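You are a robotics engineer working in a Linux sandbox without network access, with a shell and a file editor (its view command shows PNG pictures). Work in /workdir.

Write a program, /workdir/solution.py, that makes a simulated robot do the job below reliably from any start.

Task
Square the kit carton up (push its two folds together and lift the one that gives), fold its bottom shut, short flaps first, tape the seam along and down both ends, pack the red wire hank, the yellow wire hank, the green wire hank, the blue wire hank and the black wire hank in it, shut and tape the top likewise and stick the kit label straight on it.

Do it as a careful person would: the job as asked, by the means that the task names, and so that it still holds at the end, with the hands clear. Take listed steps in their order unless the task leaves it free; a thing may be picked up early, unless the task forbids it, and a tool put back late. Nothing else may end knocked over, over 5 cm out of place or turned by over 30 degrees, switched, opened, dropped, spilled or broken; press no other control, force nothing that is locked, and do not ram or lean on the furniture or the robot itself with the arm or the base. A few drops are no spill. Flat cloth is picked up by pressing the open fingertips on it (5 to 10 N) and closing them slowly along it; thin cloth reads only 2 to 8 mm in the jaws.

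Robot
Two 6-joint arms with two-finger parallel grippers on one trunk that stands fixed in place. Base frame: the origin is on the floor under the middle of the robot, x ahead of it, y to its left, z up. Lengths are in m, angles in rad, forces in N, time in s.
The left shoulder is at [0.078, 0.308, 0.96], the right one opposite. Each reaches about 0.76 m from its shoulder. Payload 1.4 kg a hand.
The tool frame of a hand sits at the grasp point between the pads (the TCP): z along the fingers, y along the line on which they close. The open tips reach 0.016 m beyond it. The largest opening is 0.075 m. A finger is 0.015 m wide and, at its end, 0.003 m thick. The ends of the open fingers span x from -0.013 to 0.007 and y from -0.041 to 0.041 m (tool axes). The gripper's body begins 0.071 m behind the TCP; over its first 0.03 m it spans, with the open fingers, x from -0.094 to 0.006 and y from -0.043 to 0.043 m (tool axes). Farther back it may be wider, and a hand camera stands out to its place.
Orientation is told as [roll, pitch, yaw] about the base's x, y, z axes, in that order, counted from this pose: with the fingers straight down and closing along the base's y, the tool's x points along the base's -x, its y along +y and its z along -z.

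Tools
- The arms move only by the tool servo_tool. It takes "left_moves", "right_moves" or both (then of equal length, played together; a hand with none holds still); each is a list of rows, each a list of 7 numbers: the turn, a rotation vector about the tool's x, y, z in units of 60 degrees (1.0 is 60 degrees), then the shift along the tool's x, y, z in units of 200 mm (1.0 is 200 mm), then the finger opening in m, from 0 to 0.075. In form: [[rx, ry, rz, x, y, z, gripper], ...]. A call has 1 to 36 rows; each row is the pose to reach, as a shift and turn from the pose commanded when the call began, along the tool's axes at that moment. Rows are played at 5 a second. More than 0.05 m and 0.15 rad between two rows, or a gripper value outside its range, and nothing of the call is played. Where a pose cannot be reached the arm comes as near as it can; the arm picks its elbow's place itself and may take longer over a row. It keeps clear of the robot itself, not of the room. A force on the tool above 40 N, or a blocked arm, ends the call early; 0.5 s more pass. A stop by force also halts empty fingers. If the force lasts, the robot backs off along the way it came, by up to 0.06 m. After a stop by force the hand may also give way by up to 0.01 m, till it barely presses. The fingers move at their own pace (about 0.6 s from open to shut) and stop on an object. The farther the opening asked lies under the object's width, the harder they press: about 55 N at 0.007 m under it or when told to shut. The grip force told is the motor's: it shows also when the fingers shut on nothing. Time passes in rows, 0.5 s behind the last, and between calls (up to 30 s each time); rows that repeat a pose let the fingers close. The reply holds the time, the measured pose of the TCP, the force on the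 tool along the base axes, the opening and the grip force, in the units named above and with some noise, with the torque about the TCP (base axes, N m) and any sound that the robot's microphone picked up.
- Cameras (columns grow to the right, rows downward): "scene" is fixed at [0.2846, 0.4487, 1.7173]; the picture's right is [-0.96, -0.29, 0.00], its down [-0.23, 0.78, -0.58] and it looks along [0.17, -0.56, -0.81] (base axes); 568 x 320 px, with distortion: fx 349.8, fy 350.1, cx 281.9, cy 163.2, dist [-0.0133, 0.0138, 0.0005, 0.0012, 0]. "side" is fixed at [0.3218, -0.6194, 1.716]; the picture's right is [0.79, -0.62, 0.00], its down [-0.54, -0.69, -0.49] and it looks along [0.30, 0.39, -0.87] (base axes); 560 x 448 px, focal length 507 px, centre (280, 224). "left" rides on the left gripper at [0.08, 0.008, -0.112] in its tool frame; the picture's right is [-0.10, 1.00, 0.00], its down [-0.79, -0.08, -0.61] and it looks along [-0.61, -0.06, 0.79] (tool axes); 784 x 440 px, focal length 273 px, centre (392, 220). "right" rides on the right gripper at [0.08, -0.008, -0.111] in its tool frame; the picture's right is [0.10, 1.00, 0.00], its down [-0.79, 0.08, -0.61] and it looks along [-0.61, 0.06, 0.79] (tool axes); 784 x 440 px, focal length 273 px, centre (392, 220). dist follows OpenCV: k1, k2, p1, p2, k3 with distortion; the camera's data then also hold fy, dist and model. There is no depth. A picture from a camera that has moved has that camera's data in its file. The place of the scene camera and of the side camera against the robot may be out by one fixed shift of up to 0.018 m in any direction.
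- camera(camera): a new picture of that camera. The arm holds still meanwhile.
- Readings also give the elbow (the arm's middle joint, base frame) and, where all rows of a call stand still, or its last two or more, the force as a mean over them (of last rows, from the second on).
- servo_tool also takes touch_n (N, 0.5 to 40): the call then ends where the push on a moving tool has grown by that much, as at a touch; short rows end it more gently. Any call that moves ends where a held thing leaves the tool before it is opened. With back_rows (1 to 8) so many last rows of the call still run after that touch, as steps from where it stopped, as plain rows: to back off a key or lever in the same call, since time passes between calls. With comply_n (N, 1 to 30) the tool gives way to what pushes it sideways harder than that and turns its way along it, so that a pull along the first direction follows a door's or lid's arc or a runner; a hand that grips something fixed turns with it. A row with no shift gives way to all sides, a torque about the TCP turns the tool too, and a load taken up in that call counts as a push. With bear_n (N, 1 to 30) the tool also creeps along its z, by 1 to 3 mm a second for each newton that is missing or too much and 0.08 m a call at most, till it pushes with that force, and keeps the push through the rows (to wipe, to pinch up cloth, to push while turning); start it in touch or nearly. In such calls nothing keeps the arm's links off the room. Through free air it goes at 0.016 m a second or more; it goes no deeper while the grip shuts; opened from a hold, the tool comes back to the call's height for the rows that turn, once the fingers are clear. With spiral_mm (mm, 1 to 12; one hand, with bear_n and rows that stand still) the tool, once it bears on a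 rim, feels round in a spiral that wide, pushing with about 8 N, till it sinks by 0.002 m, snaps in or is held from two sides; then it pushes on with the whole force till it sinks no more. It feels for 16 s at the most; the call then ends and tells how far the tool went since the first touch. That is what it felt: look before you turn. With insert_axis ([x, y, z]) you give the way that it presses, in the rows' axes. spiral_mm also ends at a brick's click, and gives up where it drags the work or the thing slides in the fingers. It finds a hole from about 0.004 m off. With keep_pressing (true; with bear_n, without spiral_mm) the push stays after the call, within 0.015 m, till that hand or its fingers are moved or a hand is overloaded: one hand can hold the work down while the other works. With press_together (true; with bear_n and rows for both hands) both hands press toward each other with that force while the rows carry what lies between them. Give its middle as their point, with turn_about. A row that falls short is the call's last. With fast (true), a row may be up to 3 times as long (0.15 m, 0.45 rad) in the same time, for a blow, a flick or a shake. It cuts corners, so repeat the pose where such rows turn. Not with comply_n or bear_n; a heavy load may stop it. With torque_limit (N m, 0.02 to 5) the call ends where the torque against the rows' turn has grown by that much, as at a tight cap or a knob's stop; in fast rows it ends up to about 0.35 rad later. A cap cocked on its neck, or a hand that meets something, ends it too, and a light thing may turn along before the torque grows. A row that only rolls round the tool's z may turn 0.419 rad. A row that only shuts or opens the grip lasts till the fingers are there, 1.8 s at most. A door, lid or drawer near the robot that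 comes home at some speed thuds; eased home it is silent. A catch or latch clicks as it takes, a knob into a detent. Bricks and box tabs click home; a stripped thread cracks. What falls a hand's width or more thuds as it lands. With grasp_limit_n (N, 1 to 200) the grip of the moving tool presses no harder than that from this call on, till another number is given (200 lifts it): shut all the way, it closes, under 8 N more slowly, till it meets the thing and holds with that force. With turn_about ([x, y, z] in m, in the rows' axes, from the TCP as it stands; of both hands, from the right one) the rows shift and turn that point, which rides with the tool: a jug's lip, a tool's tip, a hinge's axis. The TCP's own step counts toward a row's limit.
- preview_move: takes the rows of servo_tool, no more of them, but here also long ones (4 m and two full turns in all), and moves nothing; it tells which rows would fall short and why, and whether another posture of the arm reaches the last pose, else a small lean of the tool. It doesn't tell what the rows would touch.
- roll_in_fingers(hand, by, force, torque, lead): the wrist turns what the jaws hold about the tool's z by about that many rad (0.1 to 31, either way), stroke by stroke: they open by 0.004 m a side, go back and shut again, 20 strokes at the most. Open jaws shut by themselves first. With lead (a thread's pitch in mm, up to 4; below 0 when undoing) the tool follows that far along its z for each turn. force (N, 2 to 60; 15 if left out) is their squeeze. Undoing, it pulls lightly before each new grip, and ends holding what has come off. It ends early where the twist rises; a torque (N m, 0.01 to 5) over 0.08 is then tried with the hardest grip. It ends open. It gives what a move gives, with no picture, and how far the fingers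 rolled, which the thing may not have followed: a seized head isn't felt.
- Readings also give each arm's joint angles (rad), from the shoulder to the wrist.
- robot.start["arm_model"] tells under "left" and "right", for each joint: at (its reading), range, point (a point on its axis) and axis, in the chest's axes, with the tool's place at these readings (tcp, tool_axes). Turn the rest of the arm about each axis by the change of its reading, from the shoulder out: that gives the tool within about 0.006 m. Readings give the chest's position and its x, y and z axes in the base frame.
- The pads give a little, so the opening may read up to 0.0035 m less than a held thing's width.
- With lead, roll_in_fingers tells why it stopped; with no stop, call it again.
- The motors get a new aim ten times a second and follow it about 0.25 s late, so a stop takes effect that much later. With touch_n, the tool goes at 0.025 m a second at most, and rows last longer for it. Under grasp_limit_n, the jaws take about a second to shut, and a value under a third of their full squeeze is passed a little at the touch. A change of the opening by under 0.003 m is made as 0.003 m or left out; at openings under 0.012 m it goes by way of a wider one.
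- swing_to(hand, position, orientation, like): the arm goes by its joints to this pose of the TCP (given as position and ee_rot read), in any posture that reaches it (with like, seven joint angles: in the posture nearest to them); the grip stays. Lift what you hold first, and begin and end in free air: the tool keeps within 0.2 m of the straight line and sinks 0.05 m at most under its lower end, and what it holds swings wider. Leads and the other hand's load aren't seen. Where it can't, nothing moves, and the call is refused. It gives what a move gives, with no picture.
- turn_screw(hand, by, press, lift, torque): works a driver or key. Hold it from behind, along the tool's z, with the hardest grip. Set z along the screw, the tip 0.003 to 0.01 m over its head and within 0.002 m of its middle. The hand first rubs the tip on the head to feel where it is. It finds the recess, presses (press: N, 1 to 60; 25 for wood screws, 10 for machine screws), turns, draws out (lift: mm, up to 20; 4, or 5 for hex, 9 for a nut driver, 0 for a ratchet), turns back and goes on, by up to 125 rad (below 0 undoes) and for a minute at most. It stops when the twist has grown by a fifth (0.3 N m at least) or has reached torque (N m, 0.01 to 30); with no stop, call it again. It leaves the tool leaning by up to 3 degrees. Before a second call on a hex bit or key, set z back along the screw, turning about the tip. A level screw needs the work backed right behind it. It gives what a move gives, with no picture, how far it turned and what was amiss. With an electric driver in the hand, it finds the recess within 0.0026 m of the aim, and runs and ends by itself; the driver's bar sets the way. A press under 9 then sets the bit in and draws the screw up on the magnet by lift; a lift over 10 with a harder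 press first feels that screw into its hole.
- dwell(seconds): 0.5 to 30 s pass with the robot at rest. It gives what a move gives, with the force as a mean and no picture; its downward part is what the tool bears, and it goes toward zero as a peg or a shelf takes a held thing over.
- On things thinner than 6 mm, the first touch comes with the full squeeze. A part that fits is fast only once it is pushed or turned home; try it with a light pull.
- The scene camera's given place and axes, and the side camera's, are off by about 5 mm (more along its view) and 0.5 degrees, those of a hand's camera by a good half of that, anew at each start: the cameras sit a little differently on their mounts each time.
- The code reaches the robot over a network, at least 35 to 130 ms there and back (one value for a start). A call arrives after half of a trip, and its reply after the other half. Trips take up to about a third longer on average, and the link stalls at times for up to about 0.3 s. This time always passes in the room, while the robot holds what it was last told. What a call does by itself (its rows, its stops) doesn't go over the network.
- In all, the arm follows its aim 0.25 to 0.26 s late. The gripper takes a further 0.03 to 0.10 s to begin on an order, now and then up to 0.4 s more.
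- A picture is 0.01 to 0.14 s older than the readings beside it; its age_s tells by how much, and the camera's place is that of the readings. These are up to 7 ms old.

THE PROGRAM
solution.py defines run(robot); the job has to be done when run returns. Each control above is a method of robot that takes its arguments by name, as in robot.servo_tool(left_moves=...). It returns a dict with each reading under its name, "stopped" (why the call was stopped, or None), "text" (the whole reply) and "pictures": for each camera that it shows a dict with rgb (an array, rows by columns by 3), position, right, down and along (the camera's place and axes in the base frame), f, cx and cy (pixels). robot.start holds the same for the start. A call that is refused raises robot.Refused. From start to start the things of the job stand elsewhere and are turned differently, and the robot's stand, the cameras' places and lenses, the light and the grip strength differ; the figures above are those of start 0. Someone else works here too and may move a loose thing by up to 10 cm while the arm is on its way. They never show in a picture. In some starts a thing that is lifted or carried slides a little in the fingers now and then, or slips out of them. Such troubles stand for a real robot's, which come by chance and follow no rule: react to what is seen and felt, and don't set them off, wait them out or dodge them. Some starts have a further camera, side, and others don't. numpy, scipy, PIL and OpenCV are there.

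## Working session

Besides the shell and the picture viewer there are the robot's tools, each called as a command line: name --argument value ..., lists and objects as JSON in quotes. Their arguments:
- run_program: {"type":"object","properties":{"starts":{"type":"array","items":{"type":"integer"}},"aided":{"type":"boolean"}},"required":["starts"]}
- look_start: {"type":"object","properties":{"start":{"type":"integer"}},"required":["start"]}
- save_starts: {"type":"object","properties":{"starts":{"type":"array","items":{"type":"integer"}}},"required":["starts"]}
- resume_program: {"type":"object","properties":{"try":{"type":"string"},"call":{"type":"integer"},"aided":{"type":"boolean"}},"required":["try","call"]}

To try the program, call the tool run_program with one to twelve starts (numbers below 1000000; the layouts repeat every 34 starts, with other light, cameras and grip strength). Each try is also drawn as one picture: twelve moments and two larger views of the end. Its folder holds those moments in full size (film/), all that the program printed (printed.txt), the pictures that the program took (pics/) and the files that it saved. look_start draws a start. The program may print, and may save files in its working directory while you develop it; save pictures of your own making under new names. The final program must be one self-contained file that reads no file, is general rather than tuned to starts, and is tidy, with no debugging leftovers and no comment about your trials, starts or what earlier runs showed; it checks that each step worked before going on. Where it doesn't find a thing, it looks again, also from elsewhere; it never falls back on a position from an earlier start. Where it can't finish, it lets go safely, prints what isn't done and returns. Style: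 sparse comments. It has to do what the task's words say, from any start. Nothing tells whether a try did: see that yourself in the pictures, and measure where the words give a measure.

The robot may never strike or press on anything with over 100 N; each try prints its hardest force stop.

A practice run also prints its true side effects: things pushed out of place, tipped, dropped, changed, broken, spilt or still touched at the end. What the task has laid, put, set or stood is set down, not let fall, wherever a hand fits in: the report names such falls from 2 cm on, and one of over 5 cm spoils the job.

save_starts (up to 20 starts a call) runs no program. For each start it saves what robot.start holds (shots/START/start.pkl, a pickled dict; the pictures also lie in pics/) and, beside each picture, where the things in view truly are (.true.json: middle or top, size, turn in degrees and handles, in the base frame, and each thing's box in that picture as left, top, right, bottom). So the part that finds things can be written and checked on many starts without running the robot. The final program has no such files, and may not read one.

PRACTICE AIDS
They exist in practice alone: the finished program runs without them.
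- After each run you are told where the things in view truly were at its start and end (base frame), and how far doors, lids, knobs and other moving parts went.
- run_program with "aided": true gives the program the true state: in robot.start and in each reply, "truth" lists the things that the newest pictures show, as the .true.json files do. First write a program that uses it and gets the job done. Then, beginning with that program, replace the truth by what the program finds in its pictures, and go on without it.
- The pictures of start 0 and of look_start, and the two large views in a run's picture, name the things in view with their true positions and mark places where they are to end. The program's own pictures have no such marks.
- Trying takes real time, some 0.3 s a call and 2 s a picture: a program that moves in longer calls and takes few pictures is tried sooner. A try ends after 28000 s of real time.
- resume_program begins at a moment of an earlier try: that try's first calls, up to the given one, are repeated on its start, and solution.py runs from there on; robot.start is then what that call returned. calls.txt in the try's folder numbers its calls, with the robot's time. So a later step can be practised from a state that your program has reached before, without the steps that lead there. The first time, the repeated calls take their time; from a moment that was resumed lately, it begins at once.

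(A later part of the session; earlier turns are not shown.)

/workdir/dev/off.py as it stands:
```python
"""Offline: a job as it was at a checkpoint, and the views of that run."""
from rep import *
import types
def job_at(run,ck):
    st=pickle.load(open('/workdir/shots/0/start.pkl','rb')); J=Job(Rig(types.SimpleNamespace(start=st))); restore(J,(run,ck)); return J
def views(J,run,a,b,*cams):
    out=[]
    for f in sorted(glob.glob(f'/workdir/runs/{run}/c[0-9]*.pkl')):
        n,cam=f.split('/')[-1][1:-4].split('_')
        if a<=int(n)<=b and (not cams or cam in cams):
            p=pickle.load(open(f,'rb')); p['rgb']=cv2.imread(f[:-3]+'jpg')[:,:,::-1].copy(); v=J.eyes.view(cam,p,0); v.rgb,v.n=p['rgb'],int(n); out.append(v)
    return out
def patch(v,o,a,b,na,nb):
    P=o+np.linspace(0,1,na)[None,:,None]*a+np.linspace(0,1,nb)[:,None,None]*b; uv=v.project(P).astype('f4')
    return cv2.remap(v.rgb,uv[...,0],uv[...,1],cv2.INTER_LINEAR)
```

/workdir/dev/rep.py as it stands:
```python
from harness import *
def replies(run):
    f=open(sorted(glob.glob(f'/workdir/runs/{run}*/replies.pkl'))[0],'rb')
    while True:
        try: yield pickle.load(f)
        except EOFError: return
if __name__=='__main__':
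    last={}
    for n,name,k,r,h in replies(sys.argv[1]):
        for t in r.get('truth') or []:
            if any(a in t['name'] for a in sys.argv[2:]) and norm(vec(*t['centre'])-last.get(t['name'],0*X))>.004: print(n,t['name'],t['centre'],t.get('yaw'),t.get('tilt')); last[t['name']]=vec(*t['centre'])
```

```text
truly, parts that move: kit carton left bottom flap turns from 90 (shut) to 0 (open) degrees: 0 at the start, 0 to 158.5 on the way, 89.9 at the end; kit carton front bottom flap turns from 90 (shut) to 0 (open) degrees: 0 at the start, -4 to 90.6 on the way, 90.2 at the end; kit carton back bottom flap turns from 90 (shut) to 0 (open) degrees: 0 at the start, -23.2 to 90.6 on the way, 90 at the end; kit carton left wall turns from 90 (shut) to 0 (open) degrees: 2 at the start, 2 to 101.6 on the way, 89.6 at the end; kit carton back wall turns from 90 (shut) to 0 (open) degrees: 178 at the start, 45 to 178 on the way, 90.4 at the end; kit carton left top flap turns from 90 (shut) to 0 (open) degrees: 0 at the start, 0 to 153.7 on the way, 91.2 at the end; kit carton front top flap turns from 90 (shut) to 0 (open) degrees: 0 at the start, -0.6 to 90.7 on the way, 90.3 at the end; kit carton back top flap turns from 90 (shut) to 0 (open) degrees: 0 at the start, -1.5 to 90.7 on the way, 90.2 at the end

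start 78: the program ran to its end; ended at 1027 s after 713 calls; force stops 0; side effects: none; picture: runs/098_start78/film.png
truly, at the start (base frame, m): wire hank middle [0.324, -0.028, 0.753], turned 53.0 degrees; kit carton inside top [0.331, -0.286, 0.813], turned -5.0 degrees; wire hank middle [0.289, 0.094, 0.753], turned 92.0 degrees; wire hank middle [0.431, 0.225, 0.753], turned 66.0 degrees; wire hank middle [0.425, -0.06, 0.753], turned -174.0 degrees; wire hank middle [0.523, 0.05, 0.753], turned -174.0 degrees; kit label middle [0.508, -0.068, 0.815], turned -99.0 degrees; kit carton front bottom flap middle [0.327, -0.328, 0.742], turned to 0.0 degrees (shut 90.0, open 0.0); kit carton left bottom flap middle [0.298, -0.321, 0.748], turned to 0.0 degrees (shut 90.0, open 0.0); kit carton back bottom flap middle [0.467, -0.339, 0.751], turned to 0.0 degrees (shut 90.0, open 0.0); kit carton left wall middle [0.304, -0.244, 0.748], turned to 2.0 degrees (shut 90.0, open 0.0); kit carton back wall middle [0.473, -0.258, 0.751], turned to 178.0 degrees (shut 90.0, open 0.0); kit carton left top flap middle [0.31, -0.167, 0.748], turned to 0.0 degrees (shut 90.0, open 0.0); kit carton front top flap middle [0.341, -0.165, 0.742], turned to 0.0 degrees (shut 90.0, open 0.0); kit carton back top flap middle [0.48, -0.177, 0.751], turned to 0.0 degrees (shut 90.0, open 0.0); red tape gun middle [0.462, -0.496, 0.769], turned 10.0 degrees
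truly, at the end (base frame, m): kit carton middle [0.44, -0.146, 0.787], turned -20.0 degrees; kit label middle [0.396, -0.249, 0.835], turned -112.0 degrees; kit carton back top flap middle [0.401, -0.247, 0.833], turned to 90.3 degrees (shut 90.0, open 0.0); kit carton left top flap middle [0.352, -0.191, 0.828], turned to 91.3 degrees (shut 90.0, open 0.0); kit carton back wall middle [0.389, -0.28, 0.787], turned to 89.0 degrees (shut 90.0, open 0.0); kit carton front top flap middle [0.428, -0.18, 0.833], turned to 90.0 degrees (shut 90.0, open 0.0); kit carton left wall middle [0.319, -0.179, 0.787], turned to 91.0 degrees (shut 90.0, open 0.0); red tape gun middle [0.467, -0.498, 0.769], turned 10.0 degrees; tote middle [0.418, 0.597, 0.782], turned -90.0 degrees; label feeder middle [0.546, -0.074, 0.777], turned -99.0 degrees
truly, parts that move: kit carton front bottom flap turns from 90 (shut) to 0 (open) degrees: 0 at the start, -1.7 to 90.6 on the way, 90 at the end; kit carton left bottom flap turns from 90 (shut) to 0 (open) degrees: 0 at the start, 0 to 154.7 on the way, 89.7 at the end; kit carton back bottom flap turns from 90 (shut) to 0 (open) degrees: 0 at the start, -22.8 to 90.6 on the way, 90 at the end; kit carton left wall turns from 90 (shut) to 0 (open) degrees: 2 at the start, 2 to 98.9 on the way, 91 at the end; kit carton back wall turns from 90 (shut) to 0 (open) degrees: 178 at the start, 45 to 178 on the way, 89 at the end; kit carton left top flap turns from 90 (shut) to 0 (open) degrees: 0 at the start, 0 to 154.4 on the way, 91.3 at the end; kit carton front top flap turns from 90 (shut) to 0 (open) degrees: 0 at the start, -0.6 to 90.5 on the way, 90 at the end; kit carton back top flap turns from 90 (shut) to 0 (open) degrees: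 0 at the start, -2.2 to 90.6 on the way, 90.3 at the end

start 79: the program ran to its end; ended at 72 s after 47 calls; force stops 1, the hardest at 40 N; side effects: hank blue is still touched; picture: runs/098_start79/film.png
truly, at the start (base frame, m): kit carton middle [0.339, -0.17, 0.742], turned -100.0 degrees; wire hank middle [0.238, 0.292, 0.753], turned -2.0 degrees; kit carton inside top [0.3, -0.163, 0.813], turned -100.0 degrees; wire hank middle [0.356, 0.126, 0.753], turned -64.0 degrees; wire hank middle [0.347, 0.23, 0.753], turned -142.0 degrees; wire hank middle [0.342, -0.015, 0.753], turned 88.0 degrees; wire hank middle [0.518, 0.207, 0.753], turned 62.0 degrees; kit label middle [0.538, 0.046, 0.815], turned -98.0 degrees; kit carton left wall middle [0.345, -0.14, 0.748], turned to 2.0 degrees (shut 90.0, open 0.0); kit carton left bottom flap middle [0.268, -0.127, 0.748], turned to 0.0 degrees (shut 90.0, open 0.0); kit carton front bottom flap middle [0.259, -0.156, 0.742], turned to 0.0 degrees (shut 90.0, open 0.0); kit carton left top flap middle [0.421, -0.154, 0.748], turned to 0.0 degrees (shut 90.0, open 0.0); kit carton front top flap middle [0.419, -0.184, 0.742], turned to 0.0 degrees (shut 90.0, open 0.0); kit carton back wall middle [0.315, -0.308, 0.751], turned to 178.0 degrees (shut 90.0, open 0.0); kit carton back bottom flap middle [0.235, -0.294, 0.751], turned to 0.0 degrees (shut 90.0, open 0.0); label feeder middle [0.575, 0.04, 0.777], turned -98.0 degrees
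truly, at the end (base frame, m): kit carton middle [0.339, -0.17, 0.742], turned -100.0 degrees; wire hank middle [0.238, 0.292, 0.753], turned -2.0 degrees; kit carton inside top [0.3, -0.163, 0.813], turned -100.0 degrees; wire hank middle [0.356, 0.126, 0.753], turned -64.0 degrees; wire hank middle [0.347, 0.23, 0.753], turned -142.0 degrees; wire hank middle [0.781, 0.048, 0.815], turned 85.0 degrees; wire hank middle [0.518, 0.207, 0.753], turned 62.0 degrees; kit label middle [0.538, 0.046, 0.815], turned -98.0 degrees; label feeder middle [0.575, 0.04, 0.777], turned -98.0 degrees; kit carton back top flap middle [0.395, -0.322, 0.751], turned to 0.0 degrees (shut 90.0, open 0.0); carton leaflet middle [0.782, -0.202, 0.873], turned -85.0 degrees; kit carton front top flap middle [0.419, -0.184, 0.742], turned to 0.0 degrees (shut 90.0, open 0.0); kit carton right top flap middle [0.386, -0.351, 0.744], turned to -0.0 degrees (shut 90.0, open 0.0); kit carton back wall middle [0.315, -0.308, 0.751], turned to 178.0 degrees (shut 90.0, open 0.0); kit carton left top flap middle [0.421, -0.154, 0.748], turned to 0.0 degrees (shut 90.0, open 0.0); kit carton right wall middle [0.31, -0.338, 0.744], turned to 2.0 degrees (shut 90.0, open 0.0)
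truly, parts that move: kit carton left wall turns from 90 (shut) to 0 (open) degrees: 2 at the start, 2 to 2 on the way, 2 at the end; kit carton left bottom flap turns from 90 (shut) to 0 (open) degrees: 0 at the start, 0 to 0 on the way, 0 at the end; kit carton front bottom flap turns from 90 (shut) to 0 (open) degrees: 0 at the start, 0 to 0 on the way, 0 at the end; kit carton left top flap turns from 90 (shut) to 0 (open) degrees: 0 at the start, 0 to 0 on the way, 0 at the end; kit carton front top flap turns from 90 (shut) to 0 (open) degrees: 0 at the start, 0 to 0 on the way, 0 at the end; kit carton back wall turns from 90 (shut) to 0 (open) degrees: 178 at the start, 178 to 178 on the way, 178 at the end; kit carton back bottom flap turns from 90 (shut) to 0 (open) degrees: 0 at the start, 0 to 0 on the way, 0 at the end; kit carton back top flap turns from 90 (shut) to 0 (open) degrees: 0 at the start, 0 to 0 on the way, 0 at the end
FAILED Failed('the left hand cannot reach [0.9   0.011 0.793] [-0.4   1.74  0.24 -0.25 -0.06  1.53]')
```

```bash
cd /workdir; python dev/sum.py 098 | grep -v '^$' | sed 's/\[[0-9]*x s[0-9]* m[0-9]*\]//g; s/G[0-9]* \[[^]]*\]//g; s/L[0-9]* \[[^]]*\]//g; s/  */ /g' | cut -c1-600; for s in 68 69 70 71 72 73 74 75 76 77 78; do echo $s $(grep -h "^tail\|^cover\|== seal" runs/098_start$s/log.txt | cut -c1-10| tr '\n' ' '); done
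```

```text
098_start68: {survey .739} @18 clear_hanks@119 square_up @176 stand_up @197 fold_short @217 fold_long @253 seal STOP#349:take_gun:646 {kin.Failed: the tape does not lie as it should} t 633 
098_start69: {survey .749} @18 clear_hanks@18 square_up @78 stand_up @99 fold_short @118 fold_long @155 seal {cover 1.0} {cover 1.0} {cover 1.0} {cover 1.0} {kin.Failed: the tape does not lie as it should} t 610 
098_start70: {survey .742} @18 clear_hanks@35 square_up STOP#64:squeeze_open:374 @78 stand_up @100 fold_short @121 fold_long REACH#132:carry_box:509(the arm can't take that pose from this p) @158 seal {cover 1.0} @210 tip_over @226 set_upright @243 pack @343 fold_short @375 fold_long @411 seal {kin.Failed: the tape does not lie as it should} t 961 
098_start71: {survey .71} @18 clear_hanks@59 square_up @113 stand_up @135 fold_short @154 fold_long REACH#165:carry_box:509(the arm can't take that pose from this p) @191 seal {cover 1.0} @244 tip_over @260 set_upright REACH#272:set_upright:839(the arm can't take that pose from this p) @278 pack REACH#297:put_in:865(the arm can't take that pose from this p) REACH#320:put_in:865(the arm can't take that pose from this p) REACH#386:put_in:865(the arm can't take that pose from this p) @390 fold_short @410 fold_long @445 seal {cover 1.0} @500 stick_label {right (-1, -30) 35.0} {skew .677} @554@555 
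098_start72: {survey .74} @18 clear_hanks@54 square_up STOP#96:squeeze_open:374 @111 stand_up @132 fold_short @151 fold_long @185 seal {cover 1.0} @239 tip_over @254 set_upright @270 pack @367 fold_short @387 fold_long @422 seal {cover 1.0} @474 stick_label {right (-1, 0) 35.0} {skew 1.55} @527@528 t 774 
098_start73: {survey .731} @18 clear_hanks@57 square_up @141 stand_up @162 fold_short @182 fold_long @216 seal STOP#226:take_gun:646 {cover 1.0} @355 tip_over @370 set_upright @386 pack REACH#421:put_in:865(the arm can't take that pose from this p) @485 fold_short @505 fold_long @541 seal STOP#553:take_gun:646 {kin.Failed: the tape does not lie as it should} t 1153 
098_start74: {survey .819} @18 clear_hanks@36 square_up STOP#64:squeeze_open:374 @80 stand_up @103 fold_short @124 fold_long @160 seal {cover 1.0} @214 tip_over @229 set_upright @246 pack @353 fold_short @373 fold_long @410 seal {cover 1.0} @463 stick_label {right (-1, 0) 35.0} {right (-1, 0) 35.0} {skew 1.109} @558@559 t 791 
098_start75: {survey .796} @18 clear_hanks@34 square_up @75 stand_up @96 fold_short @116 fold_long @153 seal {cover 1.0} @339 tip_over @354 set_upright @370 pack STOP#382:take_hank:246 STOP#421:take_hank:246 REACH#444:put_in:865(the arm can't take that pose from this p) REACH#467:put_in:865(the arm can't take that pose from this p) @540 fold_short @561 fold_long @597 seal {cover 1.0} @648 stick_label {right (1, 0) 15.0} REACH#659:fly:106(the arm would meet the other arm) REACH#662:take_label:934(the arm would meet the other arm) REACH#672:take_label:947(the arm would meet the other arm) {skew 
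098_start76: {survey .799} @18 clear_hanks@49 square_up STOP#76:squeeze_open:374 @92 stand_up @114 fold_short @135 fold_long @171 seal {cover 1.0} @225 tip_over @241 set_upright @257 pack @360 fold_short @380 fold_long @441 seal {cover 1.0} @494 stick_label {right (-1, 15) 15.0} REACH#505:fly:106(the arm would meet the other arm) {skew .678} @546@547 t 794 
098_start77: {survey .74} @18 clear_hanks@35 square_up @77 stand_up @98 fold_short @117 fold_long @153 seal {cover 1.0} @233 tip_over @249 set_upright @265 pack @371 fold_short @391 fold_long @427 seal STOP#472:put_gun_back:664 {cover 1.0} @484 stick_label {left (1, -30) 15.0} {skew 2.112} @536@537 t 788 
098_start78: {survey .768} @18 clear_hanks@51 square_up @134 stand_up @156 fold_short @176 fold_long @211 seal {cover 1.0} {cover 1.0} {cover 1.0} @377 tip_over @393 set_upright @409 pack REACH#431:put_in:865(the arm can't take that pose from this p) REACH#450:put_in:865(the arm can't take that pose from this p) @523 fold_short @542 fold_long @605 seal {cover 1.0} @658 stick_label {right (-1, 0) 15.0} {skew 1.379} @712@713 t 1026 
098_start79: {survey .754} @18 clear_hanks STOP#46:fly:106 {kin.Failed: the left hand cannot reach [.9 .011 .793] [-.4 1.74 .24 -.25 -.06 1.53]} t 72 
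68 == seal
69 == seal cover 1.0 tail 0.024 cover 1.0 tail 0.018 cover 1.0 tail 0.028 cover 1.0 tail 0.009
70 == seal cover 1.0 tail 0.215 tail 0.154 == seal
71 == seal cover 1.0 tail 0.332 tail 0.125 == seal cover 1.0 tail 0.308 tail 0.081
72 == seal cover 1.0 tail 0.345 tail 0.200 == seal cover 1.0 tail 0.249 tail 0.145
73 == seal cover 1.0 tail 0.299 tail 0.138 == seal
74 == seal cover 1.0 tail 0.361 tail 0.093 == seal cover 1.0 tail 0.310 tail 0.109
75 == seal cover 1.0 tail 0.361 tail 0.116 == seal cover 1.0 tail 0.240 tail 0.115
76 == seal cover 1.0 tail 0.251 tail 0.181 == seal cover 1.0 tail 0.216 tail 0.086
77 == seal cover 1.0 tail 0.207 tail 0.101 == seal cover 1.0 tail 0.217 tail 0.129
78 == seal cover 1.0 tail 0.012 cover 1.0 tail 0.136 cover 1.0 tail 0.198 tail 0.169 == seal cover 1.0 tail 0.262 tail 0.215
```

```bash
cd /workdir/dev; cat t61.py; python t61.py 098_start68 098_start70 098_start73 098_start75 | cut -c1-260
```

```text
from rep import *
# true roller place against the true box in each roll call: along,aside,up/tilt/yaw + sounds
for run in sorted(sum((glob.glob(f'/workdir/runs/{r}*') for r in sys.argv[1:]),[])):
    run=run.split('/')[-1]
    log={int(l.split()[0][1:]):l.split()[2] for l in open(f'/workdir/runs/{run}/log.txt') if l.startswith('#') and len(l.split())>2}
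    o=''; hg=None; box=None
    for n,name,k,r,H in replies(run):
        tr=r.get('truth') or []; g=[t for t in tr if 'gun' in t['name']]; box=([t for t in tr if t['name']=='kit carton'] or [box])[0]
        if log.get(n,'').startswith('let_go_of') and o: print(run[1:].replace('_start','.'),o); o=''
        if not log.get(n,'').startswith('roll:'): continue
        snd=''.join(w[0] for w in re.findall('rip|snap|thud',str(r.get('heard',''))))
        if not g: o+=' ?'+snd; continue
        t=g[0]; h=H['right']; G=h['rot']@on_handle().T; c=vec(*t['centre']); d=unit(c-vec(*t['handles'][0])); m=G@unit(vec(.0345+.0565,.017,0))
        G=exp_rot(cross(m,d))@G; ro=c+G@(ROLLER-vec(-.0345,-.008,.029)); a=rad(box['yaw']); s=az(a)*np.sign(np.cos(a)); w=cross(Z,s)
        up=box['centre'][2]<.82; b=min((vec(*box['centre'])+k_*.0715*w for k_ in (1,-1)),key=lambda p:abs((p-ro)@w)); b[2]=TABLE+HIGH+.005+(0 if up else FLAP-.003)+.012
        x=(ro-b)*1000; o+=f' {x@s:.0f},{x@w:.0f},{x[2]:.0f}/{np.degrees(np.arctan2(G[:,0]@s,-G[2,0])):.0f}{snd}'
98.68  112,-25,-64/17 109,-18,-24/21 88,-23,15/25 56,-27,0/26 30,-25,-0/29 117,-29,-78/18 113,-28,-45/19 100,-27,13/26 103,-46,-4/31 56,-43,1/31 106,-22,-83/12 106,-21,-35/18 106,-31,7/25 105,-53,-33/25 106,-51,-31/29
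98.68  115,-21,-78/15 112,-16,-32/19r 103,-21,9/25 113,-40,-28/27 109,-40,-20/33
98.70  116,3,-62/17 116,6,-22/22r 97,1,17/26 61,-1,-0/25r 33,4,-0/28r -1,5,-1/32r -43,8,-1/38rr -86,8,-2/46r -143,3,-15/47r -117,5,-32/50 -117,2,-57/49r -117,2,-78/49 -119,-2,-74/38s
98.70  108,-2,-66/14 108,-1,-28/19rsr 102,-7,15/26 104,-29,-11/30 97,-25,-5/34
98.70  109,9,-66/14 108,2,-24/20r 95,5,18/26 57,6,-1/24 27,8,-2/27 111,2,-62/18 107,5,-30/19r 98,2,14/26 67,5,-2/26 39,6,-2/28 114,11,-65/18 108,4,-30/20 93,14,16/26 52,11,-1/25 28,14,-1/28
98.73  112,-3,-66/15 107,-10,-29/18r 104,-17,13/25 109,-35,-31/26 105,-38,-29/29
98.73  116,-1,-62/16 114,-4,-25/21r 99,-4,17/27 62,-8,-0/25r 38,-8,-0/29r 4,-9,-2/32r -35,-6,-2/39r -77,-6,-2/46rr -136,-3,-8/49r -117,-2,-35/49r -117,-4,-56/49 -117,-5,-79/49 -120,-13,-72/38s
98.73  110,-32,-73/14 108,-23,-29/19 104,-29,14/26 109,-45,-25/29 110,-44,-22/32
98.73  112,-3,-63/16r 110,0,-25/20sr 103,-2,19/26 96,-22,-6/29 96,-21,-5/34
98.73  112,1,-65/17 109,2,-29/18rsr 107,-5,18/26 99,-21,-6/29 97,-22,-4/34
98.73  109,1,-65/14r 110,1,-27/19rsr 107,-4,17/27 97,-21,-6/29 99,-21,-4/34
98.75  114,1,-64/17 114,4,-29/20r 101,0,16/25 104,-17,-5/30 62,-20,-0/31 116,0,-59/18 112,1,-30/20r 100,1,16/26 99,-19,-1/30 58,-20,-0/31 115,2,-61/18 111,4,-30/20r 105,0,16/26 106,-25,-24/28 106,-24,-23/32
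98.75  115,4,-61/16 112,5,-24/22r 93,1,14/26 60,-5,0/26r 34,-0,-1/29r 4,1,-0/33r -38,7,-1/39rr -84,5,-2/46r -141,0,-7/48r -119,-2,-35/49r -118,1,-53/49 -118,-2,-78/49 -120,-6,-74/38s
98.75  112,-0,-62/16r 111,1,-27/21sr 95,2,17/25 55,1,-1/24r 30,7,-1/27r 0,4,-1/32r -41,6,-1/38rr -84,5,-2/45r -135,6,-5/48r -121,5,-44/47r -120,7,-58/48r -122,3,-81/47 -124,-1,-65/39srs
```

```bash
cd /workdir; awk '/== seal/{n++} n==2' runs/098_start70/log.txt | grep -v " cam " | cut -c1-210 | head -60
```

```text
== seal
#412 t599.8 take_gun:625  R[0.49 -0.507 0.894] F[8. -4. -1.] o0.075 e[-1 -1 -2][0 0 0]
Gun  [ 0.588 -0.498] [349.] 69 [0.01 0.1 ]
gun moved [-0.001 -0.002 -0.025]
#417 t602.0 take_gun:636  R[0.485 -0.504 0.82 ] F[1. -2. 3.] o0.075 e[-5 1 -6][0 1 0]
#418 t602.9 take_gun:637  R[0.488 -0.505 0.823] F[-2. -2. -7.] o0.075 e[-3 1 -3][0 0 0]
#419 t603.9 take_gun:637  R[0.488 -0.505 0.824] F[0. -1. -5.] o0.075 e[-2 1 -2][0 0 0]
#420 t605.7 take_gun:638  R[0.487 -0.505 0.764] F[-0. -1. 4.] o0.075 e[-3 1 -2][0 0 0]
#421 t607.5 take_gun:639  R[0.488 -0.505 0.764] F[-2. -0. 4.] o0.0218 e[-3 1 -2][0 0 0]
#423 t610.2 take_gun:646  R[0.494 -0.508 0.976] F[0. 1. -8.] o0.0218 e[4 -2 10][-2 -1 0]
#424 t614.4 take_gun:647  R[0.53 -0.121 1.064] F[-17. 2. -10.] o0.0218 e[-1 1 0][0 0 0]
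slid [0. 3.] [-0.098 -0.026  0.027] 39.734
#427 t616.5 tape_far_half:698  R[0.57 -0.119 0.986] F[-19. 1. -6.] o0.0218 e[1 0 -1][0 0 0]
#428 t617.5 hold_down:581  L[0.409 -0.14 0.843] F[-3. 5. 9.] o0.0 e[7 2 -3][0 0 2]
#429 t619.9 roll:689  R[0.544 -0.122 0.987] F[-1. 3. -6.] o0.0218 e[-8 3 1][1 4 0]  | C[0.439, -0.063, 0.787] yaw10.0 tilt90
roller [ 0.092  0.003 -0.066]
#430 t621.9 roll:689  R[0.512 -0.122 1.024] F[20. -1. -2.] o0.0218 e[-8 4 5][1 2 0] {'heard': 'rip, snap, rip'}  | FTF=85 C[0.422, -0.062, 0.787] yaw11.0 tilt90
roller [ 0.098  0.01  -0.028]
#431 t624.9 roll:689  R[0.485 -0.133 1.062] F[14. -2. -1.] o0.0218 e[-1 3 4][1 -1 1]
roller [0.097 0.002 0.016]
#432 t626.9 roll:689  R[0.471 -0.136 1.029] F[14. 0. -1.] o0.0218 e[13 -3 -17][-4 -4 0]
roller [ 0.093 -0.018 -0.013]
#433 t628.9 roll:689  R[0.432 -0.134 1.03 ] F[13. -3. -1.] o0.0218 e[14 -6 -12][-3 -4 -1]  | C[0.401, -0.066, 0.787] yaw13.0 tilt90
roller [ 0.069 -0.011 -0.007]
#434 t630.3 seal:774  R[0.444 -0.124 1.081] F[-9. 0. -8.] o0.0218 e[5 -1 -3][-1 0 -1]
#435 t635.3 put_gun_back:662  R[0.489 -0.508 0.883] F[1. -0. 1.] o0.0218 e[-3 -2 -3][0 0 0] {'heard': 'snap'}
#436 t636.9 put_gun_back:664  R[0.489 -0.51 0.784] F[2. -0. -0.] o0.0218 e[-2 -3 -2][0 0 0]
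#437 t637.9 put_gun_back:665  R[0.491 -0.508 0.785] F[-9. 4. -2.] o0.0218 e[-1 -2 -1][0 0 0]
#438 t639.7 put_gun_back:666  R[0.493 -0.508 0.766] F[-1. -1. 1.] o0.0218 e[1 -1 2][0 0 0]
#439 t641.1 put_gun_back:669  R[0.49 -0.507 0.764] F[1. -1. 0.] o0.0218 e[-1 -1 -2][0 0 -1]
#440 t642.7 put_gun_back:670  R[0.49 -0.507 0.764] F[1. -2. -1.] o0.0598 e[-1 0 -2][0 0 -1]
#441 t644.5 put_gun_back:671  R[0.493 -0.507 0.892] F[0. -0. -4.] o0.0598 e[1 -1 6][-1 -1 -1]
Carton upright [ 0.414 -0.134] [13. 93. 90. 90. 90. 91.] 68 [0.01 0.1 ]
#446 t648.2 let_go_of_lid:603  L[0.307 0.036 0.973] F[-2. -0. -6.] o0.0 e[-1 1 2][0 0 0]  | FTF=50 KTF=53
#447 t651.9 fly:106  L[0.31 0.052 1.04 ] F[-3. 7. -6.] o0.0 e[0 2 -1][0 0 0] R[0.261 -0.243 1.041] F[4. -2. 4.] o0.0 e[-3 0 0][0 0 0]
Carton upright [ 0.416 -0.135] [13. 93. 90. 91. 90. 87.] 174 [0.   0.11]
#452 t656.2 fly:106  L[0.377 0.004 0.925] F[1. -2. 5.] o0.0 e[1 0 -1][0 0 0] R[0.439 -0.277 0.924] F[-9. 7. -2.] o0.0 e[-1 -1 -2][0 0 0]
Carton upright [ 0.416 -0.134] [13. 93. 90. 93. 90. 85.] 100 [0.01 0.28]
#457 t660.8 fly:106  L[0.3 0.064 1.068] F[2. 2. -5.] o0.0 e[1 2 2][0 0 0] R[0.251 -0.249 1.067] F[2. -3. 5.] o0.0 e[1 -1 1][0 0 0]
Carton upright [ 0.416 -0.134] [13. 93. 90. 93. 90. 87.] 170 [0.   0.09]
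#462 t665.8 fly:106  L[0.376 0.004 0.924] F[-1. -1. 4.] o0.0 e[-1 0 -2][0 0 0] R[0.44 -0.278 0.924] F[-8. 4. -1.] o0.0 e[0 -2 -2][0 0 0]
#463 t667.4 shove_box:475  L[0.385 -0.035 0.815] F[-5. 5. 3.] o0.0 e[0 -1 -2][0 0 0] R[0.427 -0.236 0.814] F[0. -2. 3.] o0.0 e[-4 1 -2][1 1 0]
#464 t668.4 shove_box:476  R[0.431 -0.238 0.814] F[1. -1. -4.] o0.0 e[-1 -1 -2][0 0 0]
#465 t672.2 shove_box:477  L[0.435 -0.051 0.815] F[-10. 9. 4.] o0.0 e[-6 -3 -1][0 1 -1] R[0.465 -0.218 0.813] F[-8. -5. 2.] o0.0 e[2 -4 -3][-1 -1 0]  | C[0.445, -0.062, 0.787] yaw13.0 tilt90
#466 t675.4 shove_box:478  L[0.432 0.011 0.924] F[-0. -3. -5.] o0.0 e[-1 0 -2][0 0 0] R[0.475 -0.273 0.926] F[4. 0. -4.] o0.0 e[4 1 -1][0 -1 1]
Carton upright [ 0.461 -0.13 ] [12. 93. 90. 93. 90. 87.] 102 [0.01 0.28]
#471 t679.4 fly:106  L[0.335 0.059 1.066] F[0. 0. -5.] o0.0 e[0 1 0][0 0 0] R[0.297 -0.239 1.069] F[4. -2. 5.] o0.0 e[4 1 3][1 -1 0]
Carton upright [ 0.459 -0.13 ] [13. 93. 90. 93. 90. 88.] 175 [0.   0.09]
#476 t684.3 fly:106  L[0.419 0.008 0.924] F[0. -1. 4.] o0.0 e[-1 0 -2][0 0 0] R[0.482 -0.274 0.923] F[-10. 4. -2.] o0.0 e[0 -2 -3][0 0 0]
Carton upright [ 0.459 -0.13 ] [12. 93. 90. 93. 90. 88.] 102 [0.01 0.27]
#481 t688.6 fly:106  L[0.335 0.058 1.068] F[2. 1. -4.] o0.0 e[0 0 2][0 0 0] R[0.292 -0.241 1.067] F[3. -3. 5.] o0.0 e[0 0 1][1 0 0]
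Carton upright [ 0.459 -0.131] [373.  93.  90.  91.  90.  87.] 173 [0.   0.09]
#486 t693.5 fly:106  L[0.419 0.007 0.924] F[1. -1. 5.] o0.0 e[-1 -1 -2][0 0 0] R[0.481 -0.274 0.923] F[-11. 6. -3.] o0.0 e[-2 -1 -3][0 0 0]
#487 t695.0 shove_box:475  L[0.427 -0.032 0.814] F[-5. 6. 4.] o0.0 e[-1 -1 -3][0 0 0] R[0.47 -0.231 0.811] F[1. -2. 2.] o0.0 e[-4 2 -5][0 1 0]
#488 t696.0 shove_box:476  R[0.477 -0.234 0.815] F[4. -2. -4.] o0.0 e[3 0 -1][0 -1 0]
#489 t697.0 shove_box:476  R[0.478 -0.234 0.816] F[-0. 1. -4.] o0.0 e[4 0 0][0 -1 0]
#490 t699.4 shove_box:477  L[0.436 -0.048 0.815] F[-11. 9. 4.] o0.0 e[-5 0 -1][0 0 -1] R[0.464 -0.216 0.814] F[10. -7. -3.] o0.0 e[1 -2 -2][-1 0 0]  | C[0.446, -0.06, 0.787] yaw11.0 tilt90
#491 t702.7 shove_box:478  L[0.431 0.013 0.926] F[-1. -0. -5.] o0.0 e[-2 1 0][0 0 -1] R[0.472 -0.273 0.925] F[2. 1. -4.] o0.0 e[2 1 -1][0 0 0]
Carton upright [ 0.46  -0.128] [371.  93.  90.  92.  90.  86.] 106 [0.01 0.25]
#496 t706.5 fly:106  L[0.334 0.06 1.066] F[1. 0. -5.] o0.0 e[-1 1 0][0 0 0] R[0.299 -0.239 1.071] F[3. -1. 5.] o0.0 e[6 2 6][1 -2 0]
```

```bash
cd /workdir; awk '/== seal/{n++} n==1' runs/098_start68/log.txt | grep -v " cam " | cut -c1-210 | head -34; grep -h "^slid\|^gun moved" runs/098_start68/log.txt runs/098_start73/log.txt | cut -c1-100
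```

```text
== seal
#254 t354.7 take_gun:625  R[0.595 -0.633 0.899] F[-3. 4. 2.] o0.0746 e[2 -3 3][-1 -1 0]
#255 t355.6 take_gun:626  R[0.596 -0.631 0.898] F[-3. 2. 2.] o0.0746 e[3 -1 2][0 -1 0]
#256 t356.6 take_gun:626  R[0.594 -0.63 0.895] F[-3. 2. 2.] o0.0746 e[1 1 -1][0 0 0]
Gun  [ 0.671 -0.557] [30.] 43 [0.04 0.22]
gun moved [ 0.011  0.    -0.048]
#261 t358.8 take_gun:636  R[0.6 -0.625 0.804] F[4. -4. 0.] o0.0746 e[-1 1 -22][1 2 0]
#262 t359.8 take_gun:637  R[0.599 -0.624 0.816] F[-1. -0. -2.] o0.0746 e[-2 3 -10][0 0 0]
#263 t360.9 take_gun:637  R[0.608 -0.628 0.831] F[5. -5. 1.] o0.0746 e[6 -2 5][-1 -1 0]
#264 t362.6 take_gun:638  R[0.593 -0.619 0.757] F[-4. 1. 4.] o0.0746 e[-8 7 -9][3 2 1]
#265 t364.4 take_gun:639  R[0.605 -0.622 0.766] F[4. -5. 2.] o0.0218 e[3 4 0][2 -1 1]  | C[0.469, -0.105, 0.856] yaw174.0 tilt90
#267 t367.1 take_gun:646  R[0.605 -0.625 0.987] F[0. 0. -8.] o0.0218 e[4 2 21][-1 -3 1]
#268 t372.7 take_gun:647  R[0.529 -0.185 1.13 ] F[14. -4. 3.] o0.0218 e[1 1 5][0 -1 0]
slid [9. 9.] [-0.09  -0.026  0.029] 50.723
#271 t374.7 tape_far_half:698  R[0.568 -0.191 1.044] F[-6. 0. -6.] o0.0218 e[3 -1 -3][0 1 -1]
#272 t375.7 tape_far_half:699  R[0.565 -0.191 1.046] F[6. -0. -5.] o0.0218 e[1 -1 -1][0 0 0]
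#273 t376.7 hold_down:581  L[0.396 -0.171 0.908] F[-4. 4. 11.] o0.0 e[5 1 -6][-1 0 1]
#274 t379.1 roll:689  R[0.542 -0.188 1.05 ] F[3. 1. -8.] o0.0218 e[-5 4 3][0 1 0]  | C[0.462, -0.105, 0.861] yaw174.0 tilt90
roller [ 0.103 -0.    -0.063]
#275 t380.9 roll:689  R[0.524 -0.184 1.087] F[21. -5. 2.] o0.0218 e[-3 2 7][1 0 0]  | C[0.463, -0.107, 0.86] yaw173.0 tilt90
roller [ 0.109  0.004 -0.025]
#276 t383.9 roll:689  R[0.494 -0.183 1.123] F[14. -4. 4.] o0.0218 e[1 0 3][0 -1 0]  | C[0.468, -0.106, 0.856] yaw173.0 tilt90
roller [ 0.098 -0.     0.015]
#277 t385.9 roll:689  R[0.461 -0.181 1.106] F[10. -3. 8.] o0.0218 e[-4 -2 -1][0 1 -1]
roller [ 0.063 -0.005 -0.002]
#278 t387.9 roll:689  R[0.425 -0.175 1.103] F[7. -4. 8.] o0.0218 e[-3 -2 -1][0 1 -1]
roller [ 0.037 -0.002 -0.002]
#279 t389.3 seal:774  R[0.456 -0.175 1.145] F[-9. 2. -11.] o0.0218 e[2 -1 0][0 -1 -1]
#280 t396.1 put_gun_back:662  R[0.599 -0.625 0.873] F[-8. 6. -2.] o0.0218 e[-2 2 -13][0 1 0]
#281 t397.7 put_gun_back:664  R[0.597 -0.624 0.776] F[-12. 10. 1.] o0.0218 e[-4 2 -10][0 1 0]
#282 t398.7 put_gun_back:665  R[0.598 -0.625 0.776] F[-16. 11. -0.] o0.0218 e[-3 2 -10][1 1 0]
#283 t399.9 put_gun_back:665  R[0.605 -0.63 0.794] F[0. 1. -10.] o0.0218 e[4 -3 8][-1 -1 0]
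#284 t401.7 put_gun_back:666  R[0.608 -0.632 0.775] F[-14. 10. 3.] o0.0218 e[7 -5 11][-2 -2 0]
#285 t402.9 put_gun_back:669  R[0.607 -0.631 0.775] F[-14. 11. 3.] o0.0218 e[6 -4 9][-1 -2 0]
gun moved [ 0.011  0.    -0.048]
slid [9. 9.] [-0.09  -0.026  0.029] 50.723
gun moved [ 0.016 -0.014 -0.022]
gun moved [ 0.002 -0.003 -0.028]
slid [4. 6.] [-0.086 -0.026  0.04 ] 54.483
gun moved [-0.     0.01  -0.086]
slid [-1. -1.] [-0.091 -0.026  0.034] 50.213
gun moved [0.008 0.003 0.052]
slid [ 4. -1.] [-0.092 -0.026  0.034] 52.754
gun moved [ 0.    -0.    -0.002]
slid [  45. -346.] [-0.097 -0.026  0.028] 40.295
gun moved [ 0.005 -0.053  0.301]
gun moved [0.001 0.    0.017]
slid [21. -5.] [-0.096 -0.026  0.024] 39.835
gun moved [ 0.009  0.045 -0.296]
gun moved [-0.002 -0.     0.001]
slid [0. 1.] [-0.097 -0.026  0.028] 40.28
gun moved [-0.003  0.007 -0.02 ]
slid [  -8. -428.] [-0.095 -0.026  0.028] 40.29
gun moved [ 0.032 -0.072  0.539]
gun moved [-0.001 -0.004  0.01 ]
slid [0. 7.] [-0.09  -0.026  0.036] 39.731
gun moved [-0.042  0.074 -6.805]
gun moved [ 0.     0.001 -0.007]
slid [1. 3.] [-0.095 -0.026  0.028] 39.842
gun moved [ 0.002 -0.    -0.004]
slid [1. 1.] [-0.096 -0.026  0.028] 39.845
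gun moved [ 0.004 -0.005  0.02 ]
slid [0. 1.] [-0.096 -0.026  0.027] 39.844
```

```bash
cd /workdir/dev; python t61.py 098_start69 098_start78 098_start71 098_start72 098_start74 098_start76 098_start77| cut -c1-230; cat t57.py
```

```text
98.69  114,6,-63/17 114,9,-23/22r 95,4,16/26 58,5,-0/25r 30,9,-0/28r -5,11,-1/31r -40,12,-1/38r -82,14,-2/46r -146,19,-12/47r -119,21,-31/49 -120,15,-56/48 -117,12,-75/49 -120,8,-74/38s
98.69  113,6,-65/16 114,4,-27/20r 102,-0,15/26 68,-2,-0/25r 42,5,-0/28r 6,9,-1/32r -35,13,-1/38r -77,14,-1/45rr -136,19,-7/47r -119,18,-39/47 -119,19,-61/47 -119,13,-85/47 -120,13,-74/37s
98.69  115,8,-61/15 115,8,-30/18r 116,2,11/26 114,-18,-33/26r 114,-9,-30/31r 115,-13,-35/31 113,-8,-24/39 118,-5,-21/46 45,12,-0/45 102,14,2/55 112,19,-9/56 121,21,-19/59 128,25,-27/47s
98.69  115,8,-63/14 116,7,-30/18r 118,2,16/26 116,-18,-29/27r 113,-7,-25/31 115,-6,-31/31 116,-5,-22/39 118,1,-18/45 38,13,0/44 95,15,1/54 97,26,-3/56 113,25,-11/59 124,21,-22/48 126,29,-25/43s
98.71  114,2,-64/17 115,10,-24/22r 94,3,15/26 63,4,0/26r 35,7,-0/29r 1,9,-1/33r -42,15,-1/38rr -81,13,-1/46r -144,9,-16/47r -116,14,-34/50 -118,12,-55/50r -117,8,-78/50 -119,4,-74/38s
98.71  107,4,-65/15 108,4,-27/19rsr 98,1,17/26 63,2,-1/25r 35,10,-1/28r 4,10,-2/33r -37,9,-2/38r -80,8,-3/45rr -133,12,-7/48r -121,14,-46/46r -122,11,-64/47sr -122,13,-82/47r -128,6,-69/38s
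98.72  112,-2,-58/18 110,-1,-25/21r 93,-4,15/26 59,-7,-1/25r 33,-2,-1/28r -4,1,-2/32r -44,4,-2/38rr -87,6,-2/46r -145,6,-9/48r -119,5,-35/49r -120,3,-58/49 -120,0,-80/49 -122,-0,-74/38s
98.72  111,-2,-64/16 110,6,-22/21rsr 92,5,20/26 51,5,-1/24r 25,11,-2/27r -9,6,-2/31r -47,10,-2/38r -90,11,-3/45rr -145,12,-5/48 -121,8,-34/49 -122,9,-54/48r -119,8,-76/49 -121,5,-70/38s
98.74  113,-1,-58/17 112,4,-20/21r 95,1,19/25 57,-1,-0/24r 29,4,-1/27r -4,4,-1/31r -42,7,-1/38rr -85,3,-2/46r -145,3,-15/47r -118,6,-33/50 -119,5,-55/49r -119,-1,-79/48 -120,-1,-73/37s
98.74  113,3,-61/16 112,4,-24/20rsr 98,5,20/26 56,6,-1/23r 31,9,-2/27r -1,7,-2/31r -38,9,-3/37rr -79,8,-4/45r -136,12,-10/47r -118,10,-42/46r -119,10,-60/46r -118,12,-83/47sr -120,10,-74/36s
98.76  114,-10,-61/17 115,1,-29/21r 99,-0,14/26 64,-8,-0/25r 36,3,-0/28r 3,-1,-1/32r -38,0,-1/38rr -84,-1,-2/45r -144,-6,-10/46r -117,-0,-33/49 -119,-0,-52/48r -117,-1,-71/49 -119,-10,-73/37s
98.76  107,-7,-57/16r 106,-3,-26/19r 101,-4,17/26 60,-5,-1/24r 32,-0,-2/27r -1,-0,-2/31r -42,2,-2/36rr -84,3,-3/44r -132,2,1/48r -124,5,-41/46r -124,6,-58/46r -122,4,-78/47sr -130,1,-61/39s
98.77  112,-4,-63/17 112,-5,-23/21r 92,-7,16/26 54,-10,-0/25r 26,-2,-1/27r -8,1,-1/31r -47,5,-2/37r -90,7,-2/45rr -148,7,-8/47 -122,6,-34/48 -119,5,-54/49r -121,3,-77/48 -125,3,-74/37s
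98.77  112,-4,-61/17r 113,3,-23/21sr 95,5,20/25 54,4,-1/23r 29,5,-2/27r -8,2,-2/30r -46,6,-2/37r -90,4,-3/44rr -140,5,-2/48 -118,2,-35/48 -119,3,-55/48r -120,1,-78/48 -123,0,-70/37s
98.78  114,-4,-51/19r 112,-2,-21/21r 93,-3,20/26 54,-6,-0/24r 29,1,-1/27r -9,3,-1/31r -47,7,-2/37r -91,6,-2/45rr -149,5,-12/47 -119,10,-30/50 -119,5,-51/50 -119,4,-75/49 -122,-4,-74/37s
98.78  112,1,-57/17r 112,2,-15/21r 89,-6,23/26 47,-6,-0/24r 21,-4,-1/27r -11,-0,-1/30r -51,5,-1/37r -93,3,-2/45rr -145,-2,-8/48 -120,8,-24/50 -119,-2,-50/49r -120,0,-72/49 -121,-5,-72/37s
98.78  115,0,-57/17r 113,2,-23/20r 100,-5,18/26 69,-9,-0/26r 40,-3,-1/28r 8,0,-1/32r -37,9,-1/38r -83,7,-1/46rr -135,6,-10/48r -120,9,-38/48r -120,4,-61/47r -118,8,-81/48 -124,2,-74/37s
98.78  109,-5,-59/16r 109,-5,-21/20r 93,-1,22/26 50,1,-1/23r 24,-1,-1/26r -5,1,-1/31r -45,-1,-2/37r -88,-1,-3/44rr -141,3,-6/47 -120,6,-35/48r -119,2,-53/48 -121,1,-76/48 -123,-1,-70/37srs
from off import *
# t57.py RUN:k ... : right and left pictures at the k-th tape check
ims=[]
for a in sys.argv[1:]:
    run,k=a.split(':'); L=open(f'/workdir/runs/{run}/log.txt').read().split('\n'); i=[i for i,l in enumerate(L) if l.startswith('cover')][int(k)]
    n=[int(l.split()[0][1:]) for l in L[:i] if l.startswith('#')][-1]; st=[float(x) for x in re.findall(r'-?\d+\.\d*',L[i-1])][:3]; up='upright' in L[i-1]
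    J=job_at(run,18); J.eyes.carton=Carton('upright' if up else 'inverted',st,rad(st[2])); c,s,w=J.lid()
    v=views(J,run,n-3,n,'right')[-1]; a1=patch(v,c-.1*s+.075*w+.03*Z,-.15*w,-.14*Z,240,224)
    v=views(J,run,n-3,n,'left')[-1]; a2=patch(v,c+.125*s+.075*w,-.15*w,-.25*s,240,330)
    im=np.vstack([(np.clip(x/np.percentile(x,95),0,1.1)**.7*230).astype('u1') for x in (a2,a1)]); cv2.putText(im,a[4:],(14,14),0,.5,(255,255,0),1); ims.append(im)
cv2.imwrite('/workdir/out/a.png',np.hstack(ims)[:,:,::-1])
```

```bash
cd /workdir; grep -v " cam " runs/098_start79/log.txt | cut -c1-200 | sed -n 8,50p
```

```text
survey 0.754
Carton lying [ 0.325 -0.24 ] [-100.    1.    0.   -0.    0.   -0.] 813 [0. 0.]
Gun  [ 0.44  -0.551] [368.] 127 [0.01 0.07]
Label  [0.536 0.045] [-8.] 218 [0.1  0.02]
CHECKPOINT 18
== report
hk red[-2 -2] yel[-8 -2] gre[-9 -3] blu[-9 0] bla[-4 -3] Carton[0 -1]0.2 Label[-2 -1]-0.4
CHECKPOINT 18
== plan
plan [ 0.35 -0.23  0.74] [ 0.4  -0.13  0.74] [ 0.4  -0.1   0.74] [ 0.47 -0.13  0.74]
CHECKPOINT 18
== clear_hanks
#19 t40.1 fly:106  L[0.329 -0.015 0.867] F[-7. 9. -1.] o0.075 e[-5 -3 -3][0 1 -1]
#20 t41.4 take_hank:230  L[0.327 -0.012 0.826] F[-2. -1. 3.] o0.075 e[-7 0 -5][0 1 -1]
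#21 t42.4 take_hank:231  L[0.334 -0.013 0.83 ] F[-1. 1. -4.] o0.075 e[1 -2 -1][0 0 0]
hank moved [0.    0.001 0.001]
end [] 1.0
#23 t44.2 take_hank:241  L[0.333 -0.011 0.789] F[-0. -1. 4.] o0.075 e[0 0 -2][0 0 0]
#24 t45.6 take_hank:243  L[0.333 -0.01 0.76 ] F[-0. 0. 4.] o0.075 e[-1 1 -1][0 0 0]
#25 t47.5 take_hank:244  L[0.333 -0.009 0.759] F[-2. 1. 5.] o0.0462 e[0 2 -2][0 0 0]
#26 t48.9 take_hank:246  L[0.337 -0.014 0.804] F[0. 0. -5.] o0.0462 e[4 -3 3][-1 -1 -1]
#27 t51.8 fly:106  L[0.309 0.045 0.867] F[5. -8. -1.] o0.046 e[0 2 -3][1 0 0]
#28 t53.2 park:273  L[0.307 0.046 0.789] F[0. -0. 3.] o0.046 e[-2 3 -2][1 0 0]
#29 t54.2 park:274  L[0.313 0.039 0.792] F[-2. 0. -2.] o0.046 e[4 -3 1][0 0 0]
#30 t55.3 park:274  L[0.31 0.041 0.79 ] F[4. -7. -2.] o0.046 e[1 -2 -1][0 0 0]
#31 t56.7 park:275  L[0.307 0.044 0.762] F[0. -1. 3.] o0.046 e[-2 1 -1][0 0 0]
#32 t58.1 park:276  L[0.307 0.043 0.762] F[-1. -0. 4.] o0.075 e[-2 1 -1][0 1 0]
#33 t59.8 park:277  L[0.309 0.041 0.831] F[-1. -0. -5.] o0.075 e[1 -1 0][-1 0 0]
#39 t64.2 fly:106  L[0.314 0.27 1.03 ] F[5. -2. 5.] o0.0462 e[-2 1 0][0 0 0] R[0.332 -0.176 1.002] F[6. -0. 4.] o0.0 e[-1 0 0][0 0 0]
#44 t67.0 fly:106  L[0.428 0.167 1.001] F[-7. 3. -3.] o0.0462 e[-1 1 -1][0 1 0] R[0.418 -0.267 1.001] F[-6. 2. -3.] o0.0 e[1 0 -1][0 0 0]
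parked blue [0.31  0.04  0.751] [0.901 0.007 0.751]
#46 t71.5 fly:106  L[0.794 0.054 0.839] F[7. -2. -6.] o0.046 e[-12 7 -32][-5 10 2] STOP stopped in row 19 (left hand): the force on the tool passed its limit at 40 N (the readings are from after the s
#47 t72.4 fly:106 swing_to L[0.789 0.056 0.822] F[-11. 4. 1.] o0.046 e[-5 2 -17][1 2 0]
kdir/src/job.py", line 292, in clear_hanks
    if self.park(self.take_hank(colour, 0.87), colour, area, 0.87):
                 ~~~~~~~~~~~~~~^^^^^^^^^^^^^^
  File "/workdir/src/job.py", line 226, in take_hank
    self.draw_in(hand, colour, height)
    ~~~~~~~~~~~~^^^^^^^^^^^^^^^^^^^^^^
  File "/workdir/src/job.py", line 209, in draw_in
    self.land({hand: (p + 0.01 * out, R, 0)})
    ~~~~~~~~~^^^^^^^^^^^^^^^^^^^^^^^^^^^^^^^^
  File "/workdir/src/job.py", line 329, in land
```

```bash
cd /workdir/dev; cat show.sh; ./show.sh 098_start79 22 43 520
```

```text
#!/bin/bash
# show.sh RUN from to [width]: log lines between two call numbers
awk -v a=$2 -v b=$3 '/^#[0-9]+ /{n=substr($1,2)+0} n>=a && n<=b' /workdir/runs/$1/log.txt | grep -v "cam [a-z]*$\|CHECKP" | sed 's/ o0.0 / /g; s/{.stops so far.*//; s/STOP stopped in row/STOP/; s/\([^0-9]\)0\.\([0-9]\)/\1.\2/g; s/\. / /g; s/\.\]/]/g; s/the force on the tool passed its limit/force/; s/the arm was blocked[^|]*/blocked /; s/ t[0-9.]* / /; s/ o.02[12][0-9]*//; s/{.heard.: .\([^}]*\).}/<\1>/; s/{.\(left\|right\) hand out of reach[^(]*/REACH/' | cut -c1-${4:-170}
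hank moved [0    .001 .001]
end [] 1.0
#23 take_hank:241  L[.333 -.011 .789] F[-0 -1 4] o.075 e[0 0 -2][0 0 0]
#24 take_hank:243  L[.333 -.01 .76 ] F[-0 0 4] o.075 e[-1 1 -1][0 0 0]
#25 take_hank:244  L[.333 -.009 .759] F[-2 1 5] o.0462 e[0 2 -2][0 0 0]
#26 take_hank:246  L[.337 -.014 .804] F[0 0 -5] o.0462 e[4 -3 3][-1 -1 -1]
#27 fly:106  L[.309 .045 .867] F[5 -8 -1] o.046 e[0 2 -3][1 0 0]
#28 park:273  L[.307 .046 .789] F[0 -0 3] o.046 e[-2 3 -2][1 0 0]
#29 park:274  L[.313 .039 .792] F[-2 0 -2] o.046 e[4 -3 1][0 0 0]
#30 park:274  L[.31 .041 .79 ] F[4 -7 -2] o.046 e[1 -2 -1][0 0 0]
#31 park:275  L[.307 .044 .762] F[0 -1 3] o.046 e[-2 1 -1][0 0 0]
#32 park:276  L[.307 .043 .762] F[-1 -0 4] o.075 e[-2 1 -1][0 1 0]
#33 park:277  L[.309 .041 .831] F[-1 -0 -5] o.075 e[1 -1 0][-1 0 0]
#39 fly:106  L[.314 .27 1.03 ] F[5 -2 5] o.0462 e[-2 1 0][0 0 0] R[.332 -.176 1.002] F[6 -0 4] e[-1 0 0][0 0 0]
```

```bash
cd /workdir/runs/098_start79; ls c0[2-4]*; python - <<'E'
import cv2,glob,numpy as np
fs=['c022_left.jpg','c034_left.jpg']+sorted(glob.glob('c04[0-5]_left.jpg'))
ims=[cv2.resize(cv2.imread(f),(588,330)) for f in fs[:4]]
while len(ims)<4: ims.append(0*ims[0])
cv2.imwrite('/workdir/out/a.png',np.vstack([np.hstack(ims[:2]),np.hstack(ims[2:4])])); print(fs)
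E
```

```text
c022_left.jpg
c022_left.pkl
c034_left.jpg
c034_left.pkl
c035_left.jpg
c035_left.pkl
c036_right.jpg
c036_right.pkl
c037_scene.jpg
c037_scene.pkl
c038_side.jpg
c038_side.pkl
c040_left.jpg
c040_left.pkl
c041_right.jpg
c041_right.pkl
c042_scene.jpg
c042_scene.pkl
c043_side.jpg
c043_side.pkl
c045_left.jpg
c045_left.pkl
['c022_left.jpg', 'c034_left.jpg', 'c040_left.jpg', 'c045_left.jpg']
```

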